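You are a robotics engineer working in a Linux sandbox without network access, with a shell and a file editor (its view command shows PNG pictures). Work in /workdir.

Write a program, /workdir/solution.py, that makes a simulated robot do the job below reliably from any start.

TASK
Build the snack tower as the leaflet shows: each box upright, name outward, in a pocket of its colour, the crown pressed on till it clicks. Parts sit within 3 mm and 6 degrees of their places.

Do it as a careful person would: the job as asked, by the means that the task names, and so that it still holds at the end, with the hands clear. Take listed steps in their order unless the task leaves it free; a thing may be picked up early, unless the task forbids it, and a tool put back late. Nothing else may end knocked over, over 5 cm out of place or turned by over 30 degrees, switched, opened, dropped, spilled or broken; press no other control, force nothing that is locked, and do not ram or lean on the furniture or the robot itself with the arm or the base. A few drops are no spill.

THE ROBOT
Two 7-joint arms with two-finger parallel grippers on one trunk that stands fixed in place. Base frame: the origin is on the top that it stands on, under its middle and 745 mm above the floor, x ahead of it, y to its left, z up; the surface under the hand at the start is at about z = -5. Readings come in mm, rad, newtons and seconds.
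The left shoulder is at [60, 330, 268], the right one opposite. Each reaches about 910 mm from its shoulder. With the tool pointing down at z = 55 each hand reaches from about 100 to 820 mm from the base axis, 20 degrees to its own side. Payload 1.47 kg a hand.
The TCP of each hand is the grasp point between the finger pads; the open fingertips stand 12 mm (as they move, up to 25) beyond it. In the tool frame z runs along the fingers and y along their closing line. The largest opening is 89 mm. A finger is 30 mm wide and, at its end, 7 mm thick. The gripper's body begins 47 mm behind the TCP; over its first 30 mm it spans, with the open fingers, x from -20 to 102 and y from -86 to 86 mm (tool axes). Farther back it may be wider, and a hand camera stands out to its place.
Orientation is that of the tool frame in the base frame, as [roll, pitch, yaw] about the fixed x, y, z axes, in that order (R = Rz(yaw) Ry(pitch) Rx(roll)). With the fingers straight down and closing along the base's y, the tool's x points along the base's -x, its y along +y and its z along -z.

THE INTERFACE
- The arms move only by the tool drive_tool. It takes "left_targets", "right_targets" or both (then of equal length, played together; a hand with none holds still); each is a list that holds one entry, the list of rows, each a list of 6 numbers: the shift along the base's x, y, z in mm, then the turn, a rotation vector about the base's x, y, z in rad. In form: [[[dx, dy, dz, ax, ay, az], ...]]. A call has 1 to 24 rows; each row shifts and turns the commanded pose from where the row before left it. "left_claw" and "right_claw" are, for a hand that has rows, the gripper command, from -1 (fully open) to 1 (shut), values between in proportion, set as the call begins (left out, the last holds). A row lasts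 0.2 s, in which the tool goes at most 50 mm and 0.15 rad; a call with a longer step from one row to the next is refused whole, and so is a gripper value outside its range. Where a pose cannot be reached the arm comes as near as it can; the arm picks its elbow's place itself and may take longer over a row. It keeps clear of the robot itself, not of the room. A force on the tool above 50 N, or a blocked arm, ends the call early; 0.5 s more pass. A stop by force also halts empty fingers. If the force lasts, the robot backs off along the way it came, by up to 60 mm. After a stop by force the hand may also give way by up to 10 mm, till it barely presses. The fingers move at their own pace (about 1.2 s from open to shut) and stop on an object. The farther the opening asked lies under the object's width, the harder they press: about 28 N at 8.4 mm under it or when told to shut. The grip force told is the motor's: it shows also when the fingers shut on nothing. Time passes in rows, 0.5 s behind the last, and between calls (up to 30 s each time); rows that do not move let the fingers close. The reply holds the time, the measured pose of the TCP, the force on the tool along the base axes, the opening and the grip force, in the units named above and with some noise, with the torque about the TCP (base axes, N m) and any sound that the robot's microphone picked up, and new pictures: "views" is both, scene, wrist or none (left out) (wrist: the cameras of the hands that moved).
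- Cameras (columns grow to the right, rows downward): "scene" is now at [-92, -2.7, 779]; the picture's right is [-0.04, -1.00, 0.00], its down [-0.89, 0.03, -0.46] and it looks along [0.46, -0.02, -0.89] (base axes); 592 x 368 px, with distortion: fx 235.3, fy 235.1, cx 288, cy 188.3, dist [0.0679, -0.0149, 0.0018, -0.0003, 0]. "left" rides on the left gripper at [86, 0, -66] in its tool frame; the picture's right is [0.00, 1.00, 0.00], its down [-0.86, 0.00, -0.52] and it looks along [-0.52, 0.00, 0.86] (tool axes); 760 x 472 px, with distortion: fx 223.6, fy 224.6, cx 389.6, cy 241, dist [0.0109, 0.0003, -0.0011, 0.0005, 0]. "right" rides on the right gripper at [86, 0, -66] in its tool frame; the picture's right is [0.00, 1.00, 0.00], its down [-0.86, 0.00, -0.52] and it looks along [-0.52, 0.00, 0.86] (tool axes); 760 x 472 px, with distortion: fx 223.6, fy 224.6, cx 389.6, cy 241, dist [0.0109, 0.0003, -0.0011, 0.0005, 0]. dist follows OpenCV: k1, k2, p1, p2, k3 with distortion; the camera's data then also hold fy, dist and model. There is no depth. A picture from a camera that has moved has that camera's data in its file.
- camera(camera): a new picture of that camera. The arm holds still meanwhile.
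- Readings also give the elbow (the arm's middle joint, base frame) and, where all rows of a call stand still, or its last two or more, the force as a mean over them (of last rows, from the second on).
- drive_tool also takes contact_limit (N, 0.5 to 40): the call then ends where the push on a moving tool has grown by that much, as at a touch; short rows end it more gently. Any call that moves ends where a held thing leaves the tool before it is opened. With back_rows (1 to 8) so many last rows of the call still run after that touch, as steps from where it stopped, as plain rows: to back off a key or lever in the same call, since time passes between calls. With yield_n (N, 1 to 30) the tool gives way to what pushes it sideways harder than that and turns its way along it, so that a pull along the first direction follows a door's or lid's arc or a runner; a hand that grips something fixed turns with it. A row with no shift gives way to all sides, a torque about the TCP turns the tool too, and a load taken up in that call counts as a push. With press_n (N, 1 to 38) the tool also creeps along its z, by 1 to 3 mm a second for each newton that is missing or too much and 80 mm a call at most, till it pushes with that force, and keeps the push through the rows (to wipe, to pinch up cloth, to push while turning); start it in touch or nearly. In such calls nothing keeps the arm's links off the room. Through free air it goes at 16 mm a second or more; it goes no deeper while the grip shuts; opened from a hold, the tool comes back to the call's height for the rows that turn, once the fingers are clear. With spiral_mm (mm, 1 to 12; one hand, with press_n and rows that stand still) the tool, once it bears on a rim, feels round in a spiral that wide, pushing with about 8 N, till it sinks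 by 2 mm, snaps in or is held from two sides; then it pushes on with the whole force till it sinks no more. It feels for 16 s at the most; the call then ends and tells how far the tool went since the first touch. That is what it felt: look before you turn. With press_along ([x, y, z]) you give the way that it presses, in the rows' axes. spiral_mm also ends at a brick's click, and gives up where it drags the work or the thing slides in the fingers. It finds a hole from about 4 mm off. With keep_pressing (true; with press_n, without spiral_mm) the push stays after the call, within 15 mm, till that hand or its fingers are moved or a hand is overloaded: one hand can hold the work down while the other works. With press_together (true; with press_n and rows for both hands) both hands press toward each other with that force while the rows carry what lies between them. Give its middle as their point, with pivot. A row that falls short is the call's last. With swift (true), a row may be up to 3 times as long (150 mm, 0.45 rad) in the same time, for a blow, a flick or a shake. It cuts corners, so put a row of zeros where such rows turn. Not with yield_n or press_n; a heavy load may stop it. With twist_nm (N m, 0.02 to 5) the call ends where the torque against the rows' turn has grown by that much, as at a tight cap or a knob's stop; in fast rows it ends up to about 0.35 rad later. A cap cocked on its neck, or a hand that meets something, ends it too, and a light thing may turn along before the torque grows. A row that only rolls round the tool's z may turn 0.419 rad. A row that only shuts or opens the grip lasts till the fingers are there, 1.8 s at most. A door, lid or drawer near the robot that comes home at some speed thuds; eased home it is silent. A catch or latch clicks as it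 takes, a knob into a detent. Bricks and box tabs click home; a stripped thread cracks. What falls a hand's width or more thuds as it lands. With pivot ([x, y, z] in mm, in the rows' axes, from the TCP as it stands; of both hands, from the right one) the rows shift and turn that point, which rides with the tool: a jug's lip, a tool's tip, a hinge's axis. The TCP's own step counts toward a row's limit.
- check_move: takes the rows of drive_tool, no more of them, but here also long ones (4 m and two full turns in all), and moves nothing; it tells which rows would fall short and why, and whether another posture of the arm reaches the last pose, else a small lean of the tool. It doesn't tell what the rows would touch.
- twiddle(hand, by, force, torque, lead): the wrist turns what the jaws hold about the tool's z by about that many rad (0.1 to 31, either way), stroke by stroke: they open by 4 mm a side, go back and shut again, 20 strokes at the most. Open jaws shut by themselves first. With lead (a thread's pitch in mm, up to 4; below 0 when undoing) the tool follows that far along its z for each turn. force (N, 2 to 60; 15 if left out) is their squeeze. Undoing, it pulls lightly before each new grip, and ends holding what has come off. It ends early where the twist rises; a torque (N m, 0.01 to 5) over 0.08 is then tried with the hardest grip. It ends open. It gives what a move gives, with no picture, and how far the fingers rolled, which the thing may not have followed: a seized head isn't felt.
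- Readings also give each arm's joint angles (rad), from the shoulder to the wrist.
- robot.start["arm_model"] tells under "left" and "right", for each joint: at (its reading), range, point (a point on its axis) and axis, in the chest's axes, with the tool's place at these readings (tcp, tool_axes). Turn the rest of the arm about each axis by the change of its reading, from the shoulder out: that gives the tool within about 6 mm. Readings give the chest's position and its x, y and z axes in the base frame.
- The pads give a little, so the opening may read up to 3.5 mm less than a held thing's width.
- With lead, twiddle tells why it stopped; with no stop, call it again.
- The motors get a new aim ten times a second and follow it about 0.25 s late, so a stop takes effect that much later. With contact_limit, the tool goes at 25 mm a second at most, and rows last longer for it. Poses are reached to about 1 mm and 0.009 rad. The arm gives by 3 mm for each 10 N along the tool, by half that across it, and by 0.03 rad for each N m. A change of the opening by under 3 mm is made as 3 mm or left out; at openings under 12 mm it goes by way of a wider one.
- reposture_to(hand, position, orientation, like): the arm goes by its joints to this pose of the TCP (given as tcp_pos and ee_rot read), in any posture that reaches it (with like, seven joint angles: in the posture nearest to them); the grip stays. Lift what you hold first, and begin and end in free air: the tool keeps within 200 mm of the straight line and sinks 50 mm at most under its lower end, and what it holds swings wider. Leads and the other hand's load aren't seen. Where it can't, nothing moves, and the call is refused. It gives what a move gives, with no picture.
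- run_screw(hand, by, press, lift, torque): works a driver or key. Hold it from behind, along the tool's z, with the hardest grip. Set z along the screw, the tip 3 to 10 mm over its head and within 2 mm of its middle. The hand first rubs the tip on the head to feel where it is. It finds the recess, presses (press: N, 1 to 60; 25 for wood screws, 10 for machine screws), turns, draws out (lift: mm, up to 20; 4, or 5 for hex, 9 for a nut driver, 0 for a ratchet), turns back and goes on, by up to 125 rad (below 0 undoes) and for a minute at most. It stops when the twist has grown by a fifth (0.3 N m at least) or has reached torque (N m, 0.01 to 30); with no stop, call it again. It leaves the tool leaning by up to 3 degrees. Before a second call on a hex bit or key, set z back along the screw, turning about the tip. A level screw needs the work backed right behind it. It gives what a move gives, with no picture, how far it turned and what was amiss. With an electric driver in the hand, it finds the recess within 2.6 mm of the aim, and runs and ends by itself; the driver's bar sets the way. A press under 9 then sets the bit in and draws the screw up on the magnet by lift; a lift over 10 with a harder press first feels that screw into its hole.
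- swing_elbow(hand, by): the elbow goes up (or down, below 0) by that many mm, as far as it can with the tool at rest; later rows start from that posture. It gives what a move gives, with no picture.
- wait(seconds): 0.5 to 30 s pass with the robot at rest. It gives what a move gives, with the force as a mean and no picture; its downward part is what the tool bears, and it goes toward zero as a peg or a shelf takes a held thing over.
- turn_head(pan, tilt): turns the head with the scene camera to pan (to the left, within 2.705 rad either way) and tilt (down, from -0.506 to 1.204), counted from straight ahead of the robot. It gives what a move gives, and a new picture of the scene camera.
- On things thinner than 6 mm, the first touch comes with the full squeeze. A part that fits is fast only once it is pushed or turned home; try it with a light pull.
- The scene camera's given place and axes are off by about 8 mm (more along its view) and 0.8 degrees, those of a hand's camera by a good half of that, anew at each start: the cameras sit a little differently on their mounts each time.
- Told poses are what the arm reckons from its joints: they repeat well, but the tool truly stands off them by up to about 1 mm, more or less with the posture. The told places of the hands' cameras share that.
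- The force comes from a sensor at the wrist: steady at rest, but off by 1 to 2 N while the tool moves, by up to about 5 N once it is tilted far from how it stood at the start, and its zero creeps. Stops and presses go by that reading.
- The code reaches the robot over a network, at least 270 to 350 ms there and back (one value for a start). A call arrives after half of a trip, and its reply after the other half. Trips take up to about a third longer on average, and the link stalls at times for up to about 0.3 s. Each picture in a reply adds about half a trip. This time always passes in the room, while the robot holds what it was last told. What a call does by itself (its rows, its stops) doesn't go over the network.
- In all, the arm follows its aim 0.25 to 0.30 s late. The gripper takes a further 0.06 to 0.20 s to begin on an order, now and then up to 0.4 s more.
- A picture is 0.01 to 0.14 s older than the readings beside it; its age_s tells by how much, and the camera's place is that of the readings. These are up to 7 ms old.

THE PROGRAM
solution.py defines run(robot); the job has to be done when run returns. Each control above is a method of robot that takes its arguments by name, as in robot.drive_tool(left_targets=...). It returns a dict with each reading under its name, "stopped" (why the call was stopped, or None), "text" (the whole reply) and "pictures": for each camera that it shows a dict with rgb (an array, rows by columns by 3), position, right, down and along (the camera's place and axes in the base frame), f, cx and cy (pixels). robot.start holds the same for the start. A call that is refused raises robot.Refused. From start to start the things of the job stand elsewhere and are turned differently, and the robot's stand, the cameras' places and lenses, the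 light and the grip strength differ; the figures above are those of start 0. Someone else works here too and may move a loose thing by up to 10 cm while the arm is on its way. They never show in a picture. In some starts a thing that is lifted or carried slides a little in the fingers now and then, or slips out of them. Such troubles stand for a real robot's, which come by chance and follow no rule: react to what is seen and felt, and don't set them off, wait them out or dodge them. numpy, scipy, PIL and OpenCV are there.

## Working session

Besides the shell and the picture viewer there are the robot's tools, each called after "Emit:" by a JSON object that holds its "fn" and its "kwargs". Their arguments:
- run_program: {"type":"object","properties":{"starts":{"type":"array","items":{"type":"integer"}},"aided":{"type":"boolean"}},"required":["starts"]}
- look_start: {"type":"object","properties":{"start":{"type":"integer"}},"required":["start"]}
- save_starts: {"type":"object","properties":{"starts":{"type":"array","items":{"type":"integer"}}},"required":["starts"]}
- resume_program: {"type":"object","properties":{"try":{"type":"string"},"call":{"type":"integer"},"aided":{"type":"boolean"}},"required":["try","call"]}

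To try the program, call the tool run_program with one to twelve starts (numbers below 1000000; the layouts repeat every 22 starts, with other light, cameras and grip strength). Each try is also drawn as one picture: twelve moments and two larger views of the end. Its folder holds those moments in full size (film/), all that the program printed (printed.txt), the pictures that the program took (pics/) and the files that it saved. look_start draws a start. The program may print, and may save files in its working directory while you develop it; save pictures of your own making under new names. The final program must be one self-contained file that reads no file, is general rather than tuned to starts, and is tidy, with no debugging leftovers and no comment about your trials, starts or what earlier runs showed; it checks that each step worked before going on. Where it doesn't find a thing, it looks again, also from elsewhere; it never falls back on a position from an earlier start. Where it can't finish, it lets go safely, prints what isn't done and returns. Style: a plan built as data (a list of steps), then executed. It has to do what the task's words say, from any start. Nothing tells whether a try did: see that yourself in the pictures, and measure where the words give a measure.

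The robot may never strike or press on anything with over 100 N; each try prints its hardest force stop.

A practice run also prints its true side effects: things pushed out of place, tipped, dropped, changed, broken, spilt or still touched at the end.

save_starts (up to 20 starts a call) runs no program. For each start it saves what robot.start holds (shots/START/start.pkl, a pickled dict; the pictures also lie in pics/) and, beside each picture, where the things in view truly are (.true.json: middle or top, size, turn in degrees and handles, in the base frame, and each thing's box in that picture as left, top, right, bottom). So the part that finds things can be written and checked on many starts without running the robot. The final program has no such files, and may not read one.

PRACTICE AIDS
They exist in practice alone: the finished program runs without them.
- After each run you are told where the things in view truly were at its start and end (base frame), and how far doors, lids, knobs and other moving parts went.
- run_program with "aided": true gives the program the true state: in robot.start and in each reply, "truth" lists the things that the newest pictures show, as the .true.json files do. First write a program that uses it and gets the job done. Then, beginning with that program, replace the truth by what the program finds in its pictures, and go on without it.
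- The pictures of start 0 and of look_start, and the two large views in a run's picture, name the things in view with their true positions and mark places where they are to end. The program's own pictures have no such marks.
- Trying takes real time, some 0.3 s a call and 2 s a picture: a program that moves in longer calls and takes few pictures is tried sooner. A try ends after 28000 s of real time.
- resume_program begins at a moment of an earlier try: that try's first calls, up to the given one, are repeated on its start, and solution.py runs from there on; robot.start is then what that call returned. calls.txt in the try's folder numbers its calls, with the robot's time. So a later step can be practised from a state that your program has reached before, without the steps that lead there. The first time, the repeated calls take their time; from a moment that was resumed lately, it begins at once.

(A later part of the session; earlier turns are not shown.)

```bash
cd /workdir; cat src/60_planner.py
```

```text
# ---------------------------------------------------------------- choosing grips and ways

HOVER = 115
ELBOW_ROOM = 125
PARKED = np.array([-2.4, 0.3, 1.6, 1.1, 0, 2.1, 0])
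IDLE_BALLS = {side: robot_balls(other, PARKED) for side, other in zip(SIDES, SIDES[::-1])}
Station = namedtuple("Station", "cost tool way opening joints")
Move = namedtuple("Move", "cost side grip source pick goal place")


class Space:
    """What a hand has to keep off: table, parts, clutter, trunk and what lies beyond the fence."""

    def __init__(self, scene, but=()):
        self.table, self.fence = scene.table, scene.fence
        parts = cKDTree(np.vstack([scene.points(but), *scene.doubtful_points()]))
        self.trees = [parts, TRUNK, scene.clutter]

    @cached_property
    def canopy(self):
        """Points high over the clutter, where thin things may stand unseen."""
        return cKDTree(gridded(self.trees[2].data * (1, 1, 0), 20) + 250 * Z)

    def headroom(self, balls):
        balls = balls.reshape(-1, 4)
        raised = np.maximum(balls[:, :3], (-np.inf, -np.inf, 250))
        return (self.canopy.query(raised)[0] - balls[:, 3]).min()

    def rooms(self, balls):
        """The least distance of the balls from each of these; the clutter is known only roughly."""
        centres, radii = balls[..., :3].reshape(-1, 3), balls[..., 3].ravel()
        parts, trunk, clutter = ((tree.query(centres, distance_upper_bound=radii.max() + 40)[0]
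                                  - radii).min() for tree in self.trees)
        table = (centres[:, 2] - radii - self.table).min()
        fence = (np.interp(centres[:, 1], ACROSS, self.fence) - centres[:, 0] - radii).min()
        return parts, trunk, max(clutter - 8, 0.4 * clutter), 3 * table + 3, fence

    def room(self, balls):
        return min(*self.rooms(balls), 30)


def self_room(side, postures, hand, other_arm):
    """How near an arm, with these balls on its tool, comes to its own shoulder or the other arm."""
    tools, arm = arm_at(side, postures)
    hand = carried_balls(tools, hand)
    own = min(gap_between(np.r_[tip, links[-2:]], links[:3]) for tip, links in zip(hand, arm))
    return min(own, gap_between(np.concatenate([hand, arm[:, 2:]], 1), other_arm) - 10)


def column_distance(points):
    return np.min([length((points - shoulder)[..., :2]) for shoulder in SHOULDERS.values()], 0)


def swept(balls, way):
    return balls + np.array([0, 7, 15, 25, 40, 60, 85, HOVER])[:, None, None] * np.r_[way, 0]


class Site:
    """A pose of a thing, and the stations from which a hand can take it or leave it there."""

    def __init__(self, planner, space, thing, pose, seat, grips):
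        self.planner, self.space, self.thing, self.pose = planner, space, thing, pose
        self.seat, self.grips, self.is_proven = seat, grips, len(grips) == 1
        self.tools = pose @ np.array([grip.tool for grip in self.grips])
        leans = np.arccos(-self.tools[:, 2, 2].clip(-1, 1)) / DEG
        free = np.hypot(column_distance(self.tools[:, :3, 3]), self.tools[:, 2, 3] - 78) - 101
        self.least_costs = np.where((leans < 80) & (free > 0),
                                    (leans / 22) ** 2 + (15 - free).clip(0), np.inf)
        self.entry, self.station = lru_cache(None)(self.entry), lru_cache(None)(self.station)

    def moved(self, pose, seat=None):
        grips = [grip.squared or grip for grip in self.grips]
        return Site(self.planner, self.space, self.thing, pose, seat, grips)

    @property
    def rests(self):
        """The ways in which to set the thing down: one that stands is not laid flat."""
        if self.pose[2, 2] > 0.7:
            return self.thing.kind.rests[:1]
        return [*self.thing.kind.rests[:3], self.thing.shape.resting(self.pose[:3, :3])]

    def least_opening(self, index):
        return self.grips[index].width + self.grips[index].slack + 6

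    def entry(self, index):
        """The room that the hand has in a grip, and the best way out for it."""
        tool, shape = self.tools[index], self.thing.shape
        hand = carried_balls(tool, hand_balls(round(self.least_opening(index))))
        load = carried_balls(self.pose, shape.beads)
        best, most = (0, Z), self.space.room(hand)
        ways = [Z, -tool[:3, 2]]
        if self.seat and self.grips[index].dip:
            load[:, 2] += self.thing.kind.sinks + 6
        elif self.seat or self.thing.name == "topper" or tool[2, 2] < -0.99:
            ways = [Z]
        for way in ways:
            if most > best[0] + 1.5:
                path = swept(hand, way)
                room = self.space.room(path)
                if room > best[0] + 1.5 and self.clears_thing(path) and self.comes_free(load, way):
                    best = room, way
        return best

    def comes_free(self, load, way):
        return self.space.room(swept(load, way)) > min(self.space.room(load), 4) - 1.5

    def clears_thing(self, balls):
        if self.is_proven:
            return True
        own = carried_balls(inverse(self.pose), balls.reshape(-1, 4))
        return (self.thing.shape.tree.query(own[:, :3])[0] - own[:, 3]).min() > 1

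    def station(self, side, index):
        """How the arm of one side comes to a grip, or None."""
        tool = self.tools[index]
        low = None if self.planner.has_failed(side, tool) else joints_for(side, tool)
        if low is None or not self.entry(index)[0]:
            return None
        room, way = self.entry(index)
        high = joints_for(side, frame(HOVER * way) @ tool, low)
        if high is None or abs(high - low).max() > 1.2:
            return None
        postures = np.array([low, high])
        arm_room = min(self.space.room(arm_at(side, postures)[1][:, 3:]),
                       self_room(side, postures, hand_balls(60), IDLE_BALLS[side]))
        if arm_room < 5:
            return None
        cost = (self.least_costs[index] + max(40 / room - 2, 0) + 30 / arm_room - 1
                + 0.7 * strain(postures).max())
        return Station(cost, tool, way, min(self.least_opening(index) + min(room, 16), 88), high)


class Planner:
    """Chooses which arm takes which part in which grip, and where it is set down on the way."""

    def __init__(self, scene):
        self.scene, self.failures = scene, []

    def has_failed(self, side, tool):
        return any(side == failed and is_near(tool, pose, 8, 8) for failed, pose in self.failures)

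    def sites(self, thing, seats=(), grips=None):
        """The site where the thing is, and one for each of the seats."""
        pose = frame(self.scene.depth_in_table(thing, thing.pose) * Z) @ thing.pose
        space = Space(self.scene, [thing])
        source = Site(self, space, thing, pose, None, grips or thing.kind.grips)
        raised = frame(thing.kind.slides * Z)
        goals = [source.moved(raised @ self.scene.seat_pose(seat), seat) for seat in seats]
        for goal in goals:
            goal.least_costs[[grip.is_rough for grip in source.grips]] = np.inf
        return source, goals

    @staticmethod
    def best_move(pairs, limit=np.inf, sides=SIDES):
        """The cheapest move under a limit between any pair of sites, or None."""
        options = [(bound, n, index) for n, (source, goal) in enumerate(pairs)
                   for index, bound in enumerate(source.least_costs + goal.least_costs
                                                 + [grip.cost for grip in source.grips])]
        best = None
        for bound, n, index in sorted(options):
            if bound >= limit:
                break
            source, goal = pairs[n]
            for side in sides:
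                pick = source.station(side, index)
                place = pick and goal.station(side, index)
                cost = pick.cost + place.cost + source.grips[index].cost if place else np.inf
                if cost < limit:
                    best = Move(cost, side, source.grips[index], source, pick, goal, place)
                    limit = cost - 0.5
        return best

    def free_sites(self, source, sides, near, rests, shunned=()):
        """Sites on free parts of the table that the arms of these sides reach, near a point."""
        scene, thing = self.scene, source.thing
        spots = scene.table_spots
        for side in sides:
            spots = spots[abs(length((spots - SHOULDERS[side])[:, :2]) - 420) < 220]
        size = max(length(carried(rest, thing.shape.points)[:, :2]).max() for rest in rests)
        for point in shunned:
            spots = spots[length((spots - point)[:, :2]) > ELBOW_ROOM + size + 5]
        rooms = scene.floor_plan([thing]).query(spots[:, :2])[0] - size
        order = np.argsort(0.06 * length(spots - near) - rooms.clip(max=60))
        spots = spots[order[rooms[order] > 8]]
        for _ in range(5):
            if len(spots):
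                yield [source.moved(frame(spots[0], turn(2, k * np.pi / 4)) @ rest)
                       for rest in rests for k in range(8)]
                spots = spots[length(spots - spots[0]) > 80]

    def sides_for(self, sites):
        return [side for side in SIDES if self.best_move(list(zip(sites, sites)), sides=[side])]

    def relay(self, source, goals, limit):
        """The first of two moves that bring a thing to one of the goals by way of the table."""
        takers, givers = self.sides_for([source]), self.sides_for(goals)
        if not takers or not givers:
            return None
        needed = {sides[0] for sides in (takers, givers) if len(sides) == 1}
        best = None
        for sites in self.free_sites(source, needed, goals[0].pose[:3, 3], source.rests):
            for site in sites:
                first = self.best_move([(source, site)], limit)
                onward = [(site, goal) for goal in goals]
                second = first and self.best_move(onward, limit - first.cost)
                if second:
                    best, limit = first, first.cost + second.cost - 1
        return best

    def next_move(self, things, seats):
        """A move that brings one of the things to one of the seats, or nearer to that."""
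        sites = [self.sites(thing, seats) for thing in things]
        move = self.best_move([(source, goal) for source, goals in sites for goal in goals])
        if move and move.cost < 30:
            return move
        for source, goals in sites:
            relay = self.relay(source, goals, move.cost - 8 if move else np.inf)
            if relay:
                return relay
        for source, goals in sites:
            if not move and self.sides_for(goals):
                point, givers = source.pose[:3, 3], self.sides_for(goals)
                stands = next(self.free_sites(source, givers, point, source.rests[:1]), [])
                move = self.relay(source, stands, np.inf) or self.removal(source, point)
        return move or self.clearing(things[0].pose[:3, 3], things) or self.shove(things[0])

    def base_shift(self):
        """A short move that takes the base away from the arms' columns, or None."""
        base = self.scene.the("base")
        spots = base.pose[:3, 3] + lattice(np.arange(-45, 46, 3), np.arange(-45, 46, 3), [0])
        shifts = length(spots - base.pose[:3, 3])
        others, distance = self.scene.floor_plan([base]), column_distance(base.pose[:3, 3])
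        gains = column_distance(spots).clip(max=222) - distance - 0.3 * shifts
        gains[(shifts > 45) | (others.query(spots[:, :2])[0] < 103)] = 0
        if gains.max() < 6:
            return None
        source, _ = self.sites(base)
        goal = source.moved(frame(spots[gains.argmax()], base.pose[:3, :3]))
        return self.best_move([(source, goal)])

    def base_front(self):
        """The base's pose with that yellow pocket in front which faces the robot and is free."""
        poses = self.scene.the("base").pose @ spin(np.radians(QUARTERS))
        bows = carried(poses, -96 * Y)[:, 0]
        return poses[np.argmax(poses[:, 0, 1] + 0.1 * column_distance(bows).clip(max=195))]

    def lookouts(self, point, heading, sides):
        """Arms and postures from which a camera looks down on a point, from about a heading."""
        space = Space(self.scene)
        sides = sorted(sides, key=lambda side: length(SHOULDERS[side] - point))
        for side, distance, aside in product(sides, (250, 320, 400), (0, 50, -50, 95, -95)):
            eye = point + distance * turn(2, heading) @ turn(1, 32 * DEG) @ Z
            tool = frame(eye, turn(2, heading + np.pi + aside * DEG) @ DOWN) @ frame((-86, 0, 66))
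            joints = joints_for(side, tool)
            if (joints is not None and space.room(robot_balls(side, joints)[3:]) > 10
                    and self_room(side, joints[None], hand_balls(89), IDLE_BALLS[side]) > 25):
                yield side, joints

    def removal(self, source, point):
        """A move that lays a thing down on a free spot away from a point, or None."""
        for side in self.sides_for([source]):
            for sites in self.free_sites(source, [side], point, source.rests, [point]):
                move = self.best_move([(source, site) for site in sites])
                if move:
                    return move
        return None

    def clearing(self, point, spared):
        """A move that takes the nearest loose part away from a point, or None."""
        distances = {thing: length(carried(thing.pose, thing.shape.points) - point).min()
                     for thing in self.scene.known(spared)
                     if thing.parent is None and thing.name not in ("base", "holder", "topper")}
        moves = (self.removal(self.sites(thing)[0], point)
                 for thing in sorted(distances, key=distances.get) if distances[thing] < ELBOW_ROOM)
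        return next(filter(None, moves), None)

    def shove(self, thing):
        """A move that pushes a thing out of a tight spot with shut fingers, or None."""
        points, pairs = carried(thing.pose, thing.shape.points), []
        others = self.scene.floor_plan([thing])
        rooms, middle = others.query(points[:, :2])[0], points.mean(0)
        for heading in () if self.scene.is_on_tower(thing) else range(0, 360, 20):
            way, aside, _ = turn(2, heading * DEG).T
            new_rooms = others.query((points + 55 * way)[:, :2])[0]
            if new_rooms.min() > 5 and new_rooms.mean() > rooms.mean() + 8:
                rear = middle + (((points - middle) @ way).min() - 12) * way
                grips = [grip._replace(tool=inverse(thing.pose) @ grip.tool)
                         for shift in (0, -18, 18) for skew in (0, 45, 90, 135)
                         for grip in grips_at(rear + shift * aside - 6 * (skew != 90) * way,
                                              [heading + skew], 0, abs(shift) / 4, 0, 45)]
                source, _ = self.sites(thing, grips=grips)
                pairs.append((source, source.moved(frame(60 * way) @ source.pose)))
        return self.best_move(pairs)


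def find_route(space, side, start, goal, hand, obstacles, margin=20):
    """Postures that lead from start to goal, by straight joint moves, clear of everything.

    hand: the balls that ride on the tool.  obstacles: the balls of the other arm.
    """
    def rooms(postures):
        tools, arm = arm_at(side, postures)
        tips = carried_balls(tools, hand)
        return np.r_[space.rooms(tips), space.headroom(tips[:, ::3]), space.rooms(arm[:, 3:]),
                     self_room(side, postures, hand, obstacles), tools[:, 2, 3].min() - 90]

    def shifted(posture, rise, pull):
        tool = arm_at(side, posture)[0]
        inward = unit((SHOULDERS[side] - tool[:3, 3]) * (1, 1, 0))
        return joints_for(side, frame(rise * Z + pull * inward) @ tool, posture)

    @lru_cache(None)
    def is_clear(first, second):
        ends = np.array([stops[first], stops[second]])
        count = int(abs(ends[1] - ends[0]).max() / 0.05) + 2
        return all(rooms(np.linspace(*ends, count)) >= np.minimum(margin, rooms(ends) - 3))

    stops = [start, goal]
    if is_clear(0, 1):
        return [goal]
    vias = [shifted(*choice) for choice
            in product(np.linspace(start, goal, 5), (50, 120, 210), (-80, 0, 110, 220))]
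    vias += list((start + CHANCE.uniform(size=(60, 7)) * (goal - start)
                  + CHANCE.normal(0, 0.3, (60, 7))).clip(*JOINT_RANGE))
    stops += [via for via in vias if via is not None and rooms(via[None]).min() > margin]
    lengths = length(np.array(stops)[:, None] - stops) + 0.4
    for _ in range(500):
        towards_goal, route = dijkstra(lengths, indices=1, return_predecessors=True)[1], [0]
        while towards_goal[route[-1]] >= 0:
            route.append(towards_goal[route[-1]])
        blocked = next((leg for leg in zip(route, route[1:]) if not is_clear(*leg)), None)
        if len(route) == 1:
            break
        if blocked is None:
            return [stops[index] for index in route[1:]]
        lengths[blocked] = lengths[blocked[::-1]] = np.inf
    return find_route(space, side, start, goal, hand, obstacles, margin / 2) if margin > 5 else None
```

```bash
cd /workdir; cat src/80_builder.py
```

```text
# ---------------------------------------------------------------- doing the job

SURVEY = [("left", 400, 330, 180), ("left", 330, 130, -140), ("left", 430, 40, -70),
          ("left", 400, 200, 25), ("right", 270, -610, 150), ("right", 450, -330, 180),
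          ("right", 330, -130, 140), ("right", 450, -480, 20)]
ATTEMPTS = 20


class Builder:
    """Carries out the steps of the plan."""

    def __init__(self, robot):
        self.rig, self.scene = Rig(robot), Scene()
        self.planner = Planner(self.scene)
        self.done, self.surveys, self.origin, self.misjudged = [], 0, None, None

    # Moving about and looking

    def travel(self, arm, joints):
        """Takes an arm to a posture through free air, with the other arm out of the way."""
        if joints is not PARKED:
            self.park(arm.other)
        arm.withdraw()
        hand = hand_balls(round(arm.gap))
        if arm.load:
            hand = np.r_[hand, carried_balls(arm.held, arm.load.shape.beads)]
        route = find_route(Space(self.scene, [arm.load]), arm.side, arm.joints, joints, hand,
                           robot_balls(arm.other.side, arm.other.joints))
        if route is None:
            raise OutOfReach(f"there is no clear way for the {arm.side} arm")
        try:
            for posture in route:
                arm.go(posture)
        except Blocked:
            self.scene.fence = self.scene.fence - 60
            for thing in self.scene.known([arm.load]):
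                self.scene.fence_in(thing)
            raise

    def park(self, arm):
        if abs(arm.joints - PARKED).max() > 0.2:
            self.travel(arm, PARKED)

    def view_from(self, side, joints):
        arm = self.rig.arms[side]
        self.travel(arm, joints)
        if arm.gap < 88:
            arm.set_gap(89)
        return arm.look()

    def survey_views(self, paired):
        """Views of the whole table, each time from other angles."""
        views, aside = [], (0, 25, -25)[self.surveys % 3]
        self.surveys += 1
        for side, x, y, heading in SURVEY:
            tool = frame((x, y, 320), turn(2, (heading + aside) * DEG) @ DOWN)
            joints = joints_for(side, tool)
            if joints is not None and Space(self.scene).room(robot_balls(side, joints)[3:]) > 10:
                with suppress(OutOfReach):
                    pair = [self.view_from(side, joints)]
                    if paired:
                        self.rig.arms[side].glide(tool @ frame(40 * Y))
                        pair.append(self.rig.arms[side].look())
                    views += pair
        return views

    def views_around(self, point, sides=SIDES):
        """Near views of a point from up to three sides."""
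        views = []
        for heading in CHANCE.uniform(0, 2 * np.pi) + 2 * np.pi * spread(3, 1):
            for side, joints in self.planner.lookouts(point, heading, sides):
                with suppress(OutOfReach):
                    views.append(self.view_from(side, joints))
                    break
        return views

    def view_tower(self, part):
        """Finds the tower anew in views from all sides of one of its parts."""
        views = self.views_around(part.pose[:3, 3] + 30 * Z)
        self.scene.tower_in_doubt = not views or not self.scene.find_tower(views)
        if self.scene.tower_in_doubt:
            raise Setback("the tower is not to be seen")
        return views

    def find(self, thing):
        """Looks for a thing around where it was last seen, then all over the table."""
        scene, thing.pose = self.scene, None
        if thing.last_place is not None:
            point = scene.ground_under(thing.last_place)
            scene.search(thing, self.views_around(point), scene.spots(point))
        if thing.pose is None:
            scene.search(thing, self.survey_views(False), scene.spots())
        if thing.pose is None:
            raise Setback(f"the {thing.name} is nowhere to be seen")

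    # Handling the parts

    @contextmanager
    def visit(self, arm, station):
        """Brings the arm over a station; one that proves out of reach is not planned again."""
        try:
            self.travel(arm, station.joints)
            arm.check_reach(station.tool)
            arm.way_out = arm.tool
            yield
        except OutOfReach:
            self.planner.failures.append((arm.side, station.tool))
            raise

    def arm_for(self, move):
        if move is None:
            self.planner.failures.clear()
            raise Setback("no hand can get at the part")
        return self.rig.arms[move.side]

    def approach(self, arm, move):
        """Looks at the thing twice on the way down to it; returns the tool's pose in the grip."""
        scene, thing, station = self.scene, move.source.thing, move.pick
        for is_last in (False, True):
            view = arm.look()
            if thing.seat:
                self.check_site(thing.seat, view)
            found = thing.seat or scene.track(thing, [view], facing=True)
            if not found:
                scene.forget(thing)
            if scene.review(view, [thing]):
                raise Setback("a part is no longer where it was")
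            if not found or not is_near(thing.pose @ move.grip.tool, station.tool, 6, 10):
                setback = OutOfReach if self.misjudged is thing else Setback
                self.misjudged = thing
                raise setback(f"the {thing.name} does not stand as it did")
            tool = thing.pose @ move.grip.tool
            if not is_last:
                heights = (carried(thing.pose, thing.shape.points) - tool[:3, 3]) @ station.way
                arm.glide(frame(np.clip(heights.max() + 30, 35, 60) * station.way) @ tool)
        return tool

    def take(self, arm, move):
        """Closes the hand on a thing."""
        thing, grip, station = move.source.thing, move.grip, move.pick
        arm.set_gap(station.opening)
        with self.visit(arm, station):
            tool = self.approach(arm, move)
            if arm.feel(frame(-grip.dip * Z) @ tool, 5) and not is_near(arm.tool, tool, 3, 3):
                raise OutOfReach(f"the hand met something beside the {thing.name}")
            arm.way_out = frame(HOVER * station.way) @ tool
            arm.set_gap(grip.width - thing.kind.squeeze)
            if not arm.is_gripping() or not -6 < arm.gap - grip.width < 5 + grip.slack:
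                arm.set_gap(station.opening)
                self.scene.forget(thing)
                raise OutOfReach(f"the hand missed the {thing.name}")
        offset = (inverse(arm.tool) @ tool)[:3, 3] * (1, 0, 1)
        held = inverse((grip.squared or grip).tool)
        arm.load, arm.held, self.origin = thing, frame(offset) @ held, tool @ held
        thing.parent, thing.seat, self.rig.clicked = None, None, False

    def sight(self, arm, site, station):
        """Sees how the load sits in the hand; returns the tool's pose that puts it at the site."""
        scene, thing, view = self.scene, arm.load, arm.look()
        held, goal = scene.track_in_hand(thing, view, arm.held), site.pose
        arm.held = arm.held if held is None else held
        if site.seat:
            if held is None:
                raise OutOfReach(f"the {thing.name} is not to be made out in the hand")
            self.check_site(site.seat, view)
            goal = frame(thing.kind.slides * Z) @ scene.seat_pose(site.seat)
        tool = goal @ inverse(arm.held)
        if not is_near(tool, station.tool, 15, 20):
            raise Setback(f"the {thing.name} has shifted in the hand")
        return tool

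    def check_site(self, seat, view):
        under = self.scene.the(seat.step.sighted_by)
        if not self.scene.track(under, [view], loose(1, 1, 1)):
            self.scene.tower_in_doubt = True
            raise OutOfReach(f"the {under.name} is no longer where it was")

    def sink(self, arm, tool):
        """Lowers the load from just above its seat; tells whether it went all the way in.

        A hoop that catches is not felt, but it is seen to swivel in the fingers.  The topper is
        seen edge on, so its height in them is known only roughly.
        """
        thing = arm.load
        home = tool[2, 3] + (8 if thing.name == "topper" else 5.5)
        caught = arm.feel(frame((thing.kind.sinks - 5) * Z) @ tool, 1.2, 3)
        if "hoop" in thing.name and not caught:
            arm.feel(frame(max(thing.kind.sinks - 14, 0) * Z) @ tool, 2, 3)
            held = self.scene.track_in_hand(thing, arm.look(), arm.held)
            caught = held is None or apart(held, arm.held)[1] > 3 * DEG
        if thing.kind.slides:
            return not caught and is_near(arm.tool, tool, 1.5, 2)
        if not caught:
            arm.feel(frame(-4 * Z) @ tool, 2, 4)
        is_pegged = thing.name in ("drum", "tier")
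        if is_pegged and arm.tool[2, 3] > home:
            arm.feel(frame(-4 * Z) @ tool, 1.2, 10)
        if is_pegged and arm.tool[2, 3] > home:
            arm.drive([np.zeros(6)] * 3, press_n=8, spiral_mm=4, press_along=[0, 0, -1])
            if arm.tool[2, 3] > home:
                arm.drive([np.r_[8 * Z, 0, 0, 0]])
            arm.aim = arm.tool[:3, 3]
        return arm.tool[2, 3] < home

    def lower(self, arm, site, station):
        """Lowers the load until it rests; if it misses its seat, tries again close by.

        A pocket's edge can pass for that of a box, so each try starts from the first sighting.
        """
        thing = arm.load
        goes_in = site.seat or thing.name == "topper" and site.pose[2, 2] > 0.9
        above = frame(((thing.kind.sinks if goes_in else 2) + 6) * Z)
        tool, held = self.sight(arm, site, station), arm.held
        arm.feel(above @ tool, 5)
        for x, y, degrees in thing.kind.nudges:
            if "box" in thing.name:
                arm.held = held
            nudge = site.pose @ frame((x, y, 0), turn(2, degrees * DEG)) @ inverse(site.pose)
            tool = nudge @ self.sight(arm, site, station)
            if not is_near(frame(arm.aim, arm.tool[:3, :3]), above @ tool, 0.3, 0.5):
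                arm.glide(frame(np.r_[tool[:2, 3], arm.aim[2]], tool[:3, :3]))
            if not goes_in:
                arm.feel(frame(-4 * Z) @ tool, 2, 4)
            if not goes_in or self.sink(arm, tool):
                return
            arm.glide(above @ tool)
        raise OutOfReach(f"the {thing.name} does not go down")

    def let_go(self, arm, site, station):
        """Opens the hand, draws it back and checks that the thing stands at the site."""
        scene, thing, arm.load = self.scene, arm.load, None
        scene.move(thing, arm.tool @ arm.held)
        arm.way_out = frame(arm.aim + HOVER * station.way, arm.tool[:3, :3])
        arm.set_gap(station.opening)
        arm.withdraw()
        view = arm.look()
        if site.seat:
            self.check_site(site.seat, view)
        scene.move(thing, scene.seat_pose(site.seat) if site.seat else site.pose)
        is_hidden = site.seat and thing.kind.handles
        if not (is_hidden or self.rig.clicked or scene.track(thing, [view])):
            scene.forget(thing)
            raise Setback(f"the {thing.name} did not stay where it was put")
        if site.seat:
            scene.settle(thing, site.seat)

    def put(self, arm, site, station):
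        with self.visit(arm, station):
            self.lower(arm, site, station)
        self.let_go(arm, site, station)

    def carry(self, move):
        arm = self.arm_for(move)
        if move.grip.width:
            self.take(arm, move)
            self.put(arm, move.goal, move.place)
        else:
            self.shove(arm, move)

    def shove(self, arm, move):
        """Pushes a thing along the table with shut fingers."""
        arm.set_gap(0)
        with self.visit(arm, move.pick):
            if arm.feel(self.approach(arm, move), 5):
                raise OutOfReach(f"the hand met something beside the {move.source.thing.name}")
            arm.feel(move.place.tool, 5)
            arm.way_out = frame(HOVER * move.place.way) @ arm.tool
        self.find(move.source.thing)

    def slide(self, move, lift):
        """Moves a thing a short way, lifting it by so many mm only."""
        arm = self.arm_for(move)
        self.take(arm, move)
        tool = frame(arm.aim + lift * Z, arm.tool[:3, :3])
        arm.glide(tool)
        twist = twist_between(move.source.pose, move.goal.pose)
        for share in np.linspace(0, 1, int(length(twist[3:]) / 0.25) + 2)[1:]:
            arm.feel(nudged(move.source.pose, share * twist) @ inverse(move.source.pose) @ tool, 5)
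        arm.feel(frame(-(lift + 3) * Z) @ arm.tool, 2, 8)
        self.let_go(arm, move.goal, move.place)

    def set_aside(self, arm):
        """Puts the load back where it came from, or else on a free spot, to be looked at anew."""
        thing, grips = arm.load, [Grip(inverse(arm.held), arm.gap + 2, 0)]
        thing.faced = False
        self.scene.move(thing, self.origin)
        origin, _ = self.planner.sites(thing, grips=grips)
        others = self.planner.free_sites(origin, [arm.side], self.origin[:3, 3], thing.kind.rests)
        for site in chain([origin], *others):
            if np.isfinite(site.least_costs[0]) and site.station(arm.side, 0):
                return self.put(arm, site, site.station(arm.side, 0))
        raise Setback(f"there is no place to put the {thing.name} down")

    def empty_hands(self):
        for arm in self.rig.arms.values():
            arm.withdraw()
            if arm.load:
                self.set_aside(arm)

    def recover(self):
        """Empties the hands, finds what is missing and puts back what has left its seat."""
        self.empty_hands()
        if self.scene.tower_in_doubt:
            self.view_tower(self.scene.the("base"))
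        for thing in self.scene.things:
            if thing.pose is None or not (thing.faced or thing.seat or thing.name == "base"):
                self.find(thing)
        for step in self.done:
            if step.action == "fit":
                self.fit(step)

    # The actions of the plan

    def survey(self, step):
        """Finds the parts and the clutter, and calibrates the cameras on the base."""
        scene, views = self.scene, self.survey_views(True)
        if not scene.read_survey(views):
            raise Setback(f"there is no base to be seen on the {step.part}")
        for side in SIDES[::-1]:
            views += self.views_around(scene.the("base").pose[:3, 3], [side])
        scene.refine(views)

    def stand(self, step):
        """Slides the base clear of the robot if need be, and chooses its front."""
        move = self.planner.base_shift()
        if move:
            self.slide(move, 6)
        self.scene.move(self.scene.the(step.part), self.planner.base_front())

    def fit(self, step):
        """Brings all parts of a kind into their seats."""
        for _ in range(ATTEMPTS):
            things = [thing for thing in self.scene.named(step.part) if thing.seat is None]
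            if not things:
                return
            things = [thing for thing in things if self.scene.is_on_tower(thing)] or things
            move = self.planner.next_move(things, self.scene.free_seats(step))
            if move is None:
                self.scene.forget(things[0])
            self.carry(move)
        raise Setback(f"the {step.part} does not come to sit right")

    def inspect(self, step):
        """Checks that a part, and those fitted to it, are in their seats."""
        part = self.scene.the(step.part)
        for thing in self.scene.check_seats(part, self.view_tower(part)):
            raise Setback(f"a {thing.name} is out of its seat")

    def centre(self, step):
        """Shifts a part that has play in its seat until it sits in the middle."""
        thing = self.scene.the(step.part)
        for distance, degrees in ((1.8, 3.5), (2, 4), (2.3, 5), (2.7, 5.5)):
            self.inspect(step)
            source, _ = self.planner.sites(thing, grips=thing.kind.handles)
            goal = source.moved(self.scene.seat_pose(thing.seat), thing.seat)
            levelled = frame((goal.pose[2, 3] - thing.pose[2, 3]) * Z) @ thing.pose
            if is_near(levelled, goal.pose, distance, degrees):
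                return
            move = self.planner.best_move([(source, goal)])
            if move:
                self.slide(move, 2.5)
        self.planner.failures.clear()
        raise Setback(f"the {thing.name} does not stay in the middle")

    def press(self, step):
        """Presses on the part with shut fingers until it clicks."""
        thing = self.scene.the(step.part)
        top = thing.shape.points[:, 2].max()
        site, _ = self.planner.sites(thing, grips=grips_at(top * Z, ALL_ROUND, 0, depth=-4, most=0))
        if not self.rig.clicked:
            move = self.planner.best_move([(site, site)])
            arm = self.arm_for(move)
            arm.set_gap(0)
            with self.visit(arm, move.pick):
                arm.feel(frame(-8 * Z) @ self.approach(arm, move), 5)
                rest, touch = arm.reading("ft_force")[2], arm.reading("tcp_pos")
                for _ in range(30):
                    drift, push = arm.reading("tcp_pos") - touch, arm.reading("ft_force")[2] - rest
                    if self.rig.clicked or push > 40 or length(drift) > 9:
                        break
                    arm.drive([np.r_[-0.5 * drift[:2], -1.3, 0, 0, 0]])
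                arm.withdraw()
        if not self.rig.clicked:
            self.scene.tower_in_doubt = True
            raise Setback(f"the {thing.name} did not click")

    def do(self, step):
        """Carries out a step, mending setbacks; tells whether that worked."""
        for _ in range(ATTEMPTS):
            try:
                if self.done:
                    self.recover()
                getattr(self, step.action)(step)
                self.done.append(step)
                return True
            except Setback as setback:
                print(f"{step.action} {step.part}: {setback}")
        return False

    def retire(self):
        """Sets down whatever is still held and takes the hands away."""
        for _ in range(3):
            with suppress(Exception):
                self.empty_hands()
        for arm in self.rig.arms.values():
            with suppress(Exception):
                if arm.load:
                    arm.load, arm.way_out = None, arm.tool
                    arm.feel(frame((self.scene.table + 30 - arm.aim[2]) * Z) @ arm.tool, 5, 3)
                    arm.set_gap(arm.gap + 14)
                self.park(arm)


def run(robot):
    builder = Builder(robot)
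    try:
        for step in PLAN:
            if not builder.do(step):
                break
    except Exception as error:
        print(f"Stopped by an error: {error!r}")
    builder.retire()
    undone = [f"{step.action} {step.part}" for step in PLAN[len(builder.done):]]
    print("Not done: " + ", ".join(undone) if undone else "The tower is built.")
```

```bash
cd /workdir; cat dev/l20.py; cat src/48_stereo.py; ls runs | tail -15; ls runs/049_start240 runs/049_start240/film
```

```text
from d import *
def scenes20():
    S={}
    for d in sorted(glob.glob('/workdir/runs/0[2-9]*')):
        n=int(d.split('start')[-1]);nm=d.split('/')[-1]
        if n%22!=20 or int(nm[:3])<28:continue
        try:
            if os.path.exists(d+'/log.pkl'):R=Run(nm);sc=scene_at(R,sorted(R.log['states'])[1])
            else:sc=Plain(nm).scene();sc.map_table();[sc.fence_in(t,75) for t in sc.known()]
        except Exception as e:print(nm,repr(e)[:50]);continue
        S[nm]=sc
    S['surv20']=scene_of(20)
    for nm,sc in list(S.items()):
        pl=Planner(sc);sc.move(sc.the('base'),pl.base_front())
        box=[t for t in sc.named('purple box') if t.pose is not None and t.pose[1,3]>400]
        if not box:del S[nm];continue
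        sc.box=box[0]
        for st in PLAN[:10]:
            if st.action=='fit':
                for t in sc.named(st.part):
                    if t is not sc.box and not t.seat:s=sc.free_seats(st)[0];sc.move(t,sc.seat_pose(s));t.parent=sc.the(st.on);t.seat=s
    return S
if __name__=='__main__':
  for nm,sc in scenes20().items():
    pl=Planner(sc);so,_=pl.sites(sc.box);o=[]
    for i in np.nonzero(np.isfinite(so.least_costs))[0]:
        s=so.station('left',i)
        if s:g=so.grips[i];o.append((-so.entry(i)[0],'w%d sl%d z%s room %.1f %s'%(g.width,g.slack,s.tool[:3,2].round(1),so.entry(i)[0],np.round(so.space.rooms(swept(carried_balls(s.tool,hand_balls(round(so.least_opening(i)))),s.way))[1:4],0))))
    print(nm,xyzw(sc.box.pose)[:4],len(o),[x[1] for x in sorted(o)[:3]])


# ---------------------------------------------------------------- mapping what else stands about

def stereo_points(first, second):
    """Points on the well textured surfaces that two views side by side both show."""
    way = second.eye[:3, 3] - first.eye[:3, 3]
    if length(way) < 20:
        return np.zeros((0, 3))
    down = unit(np.cross(first.eye[:3, 2], way))
    axes = np.array([unit(way), down, np.cross(unit(way), down)])
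    (width, height), focal, margin = first.size, first.focal[0], 96
    pixels = lattice(np.arange(height), np.arange(-margin, width))[:, ::-1] - first.centre
    rays = (np.c_[pixels / focal, np.ones(len(pixels))] @ axes).reshape(height, -1, 3)
    images, seen = [], []
    for view in (first, second):
        source = view.project(view.eye[:3, 3] + rays)[0].astype(np.float32)
        smooth = cv2.GaussianBlur(view.rgb, (0, 0), 0.7)
        images.append(cv2.remap(smooth, source, None, cv2.INTER_LINEAR))
        seen.append(cv2.remap(view.labels, source, None, cv2.INTER_NEAREST) != UNSEEN)
    matcher = cv2.StereoSGBM_create(0, margin, 5, P1=400, P2=1600, disp12MaxDiff=1,
                                    uniquenessRatio=20, speckleWindowSize=40, speckleRange=1)
    disparity = matcher.compute(*images) / 16
    texture = abs(cv2.Sobel(images[0], cv2.CV_32F, 1, 0)).max(2)
    good = (disparity > 9) & seen[0] & (texture > 60)
    return first.eye[:3, 3] + rays[good] * (focal * length(way) / disparity[good])[:, None]


def survey_points(views, table):
    """Points on all that stands about: raised ones that two pairs of views agree on, and
    flat ones where the table is covered by something coloured."""
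    clouds = [stereo_points(*pair) for pair in zip(views[::2], views[1::2])]
    clouds = [gridded(cloud[cloud[:, 2] > table + 35], 4) for cloud in clouds]
    raised = np.concatenate(clouds)
    raised = raised[sum(cKDTree(cloud).query(raised)[0] < 10 for cloud in clouds) >= 2]
    flat = lattice(np.arange(-100, 800, 8), np.arange(-800, 800, 8), [table + 10])
    labels = np.array([view.read(view.labels, flat) for view in views])
    coloured = (~np.isin(labels, (UNSEEN, PALE, GLARE))).sum(0)
    return np.r_[raised, flat[coloured > 0.7 * (labels != UNSEEN).sum(0) + 0.5]]


def solid_clutter(points, table):
    """The points that lie in large patches, drawn out into posts somewhat taller than they."""
    points = points[cKDTree(points).query(points, [6])[0][:, 0] < 14]
    cells = tuple((points[:, :2] / 14 + 100).astype(int).clip(0, 199).T)
    covered = np.zeros((200, 200), np.uint8)
    covered[cells] = 1
    _, patches, sizes, _ = cv2.connectedComponentsWithStats(covered)
    points = points[sizes[patches[cells], cv2.CC_STAT_AREA] > 22]
    posts = [np.c_[points[:, :2], table + share * (points[:, 2] - table)]
             for share in np.linspace(0.05, 1.25, 25)]
    return gridded(np.concatenate(posts), 10)
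048_start237
048_start238
048_start239
049_start240
049_start241
049_start242
049_start243
049_start244
049_start245
049_start246
049_start247
049_start248
049_start249
049_start250
049_start251
runs/049_start240:
cal.pkl
calls.txt
film
film.png
pics
printed.txt
solution.py

runs/049_start240/film:
00_0s.png
01_37s.png
02_103s.png
03_171s.png
04_243s.png
05_346s.png
06_430s.png
07_597s.png
08_822s.png
09_1024s.png
10_1213s.png
11_1392s.png
```

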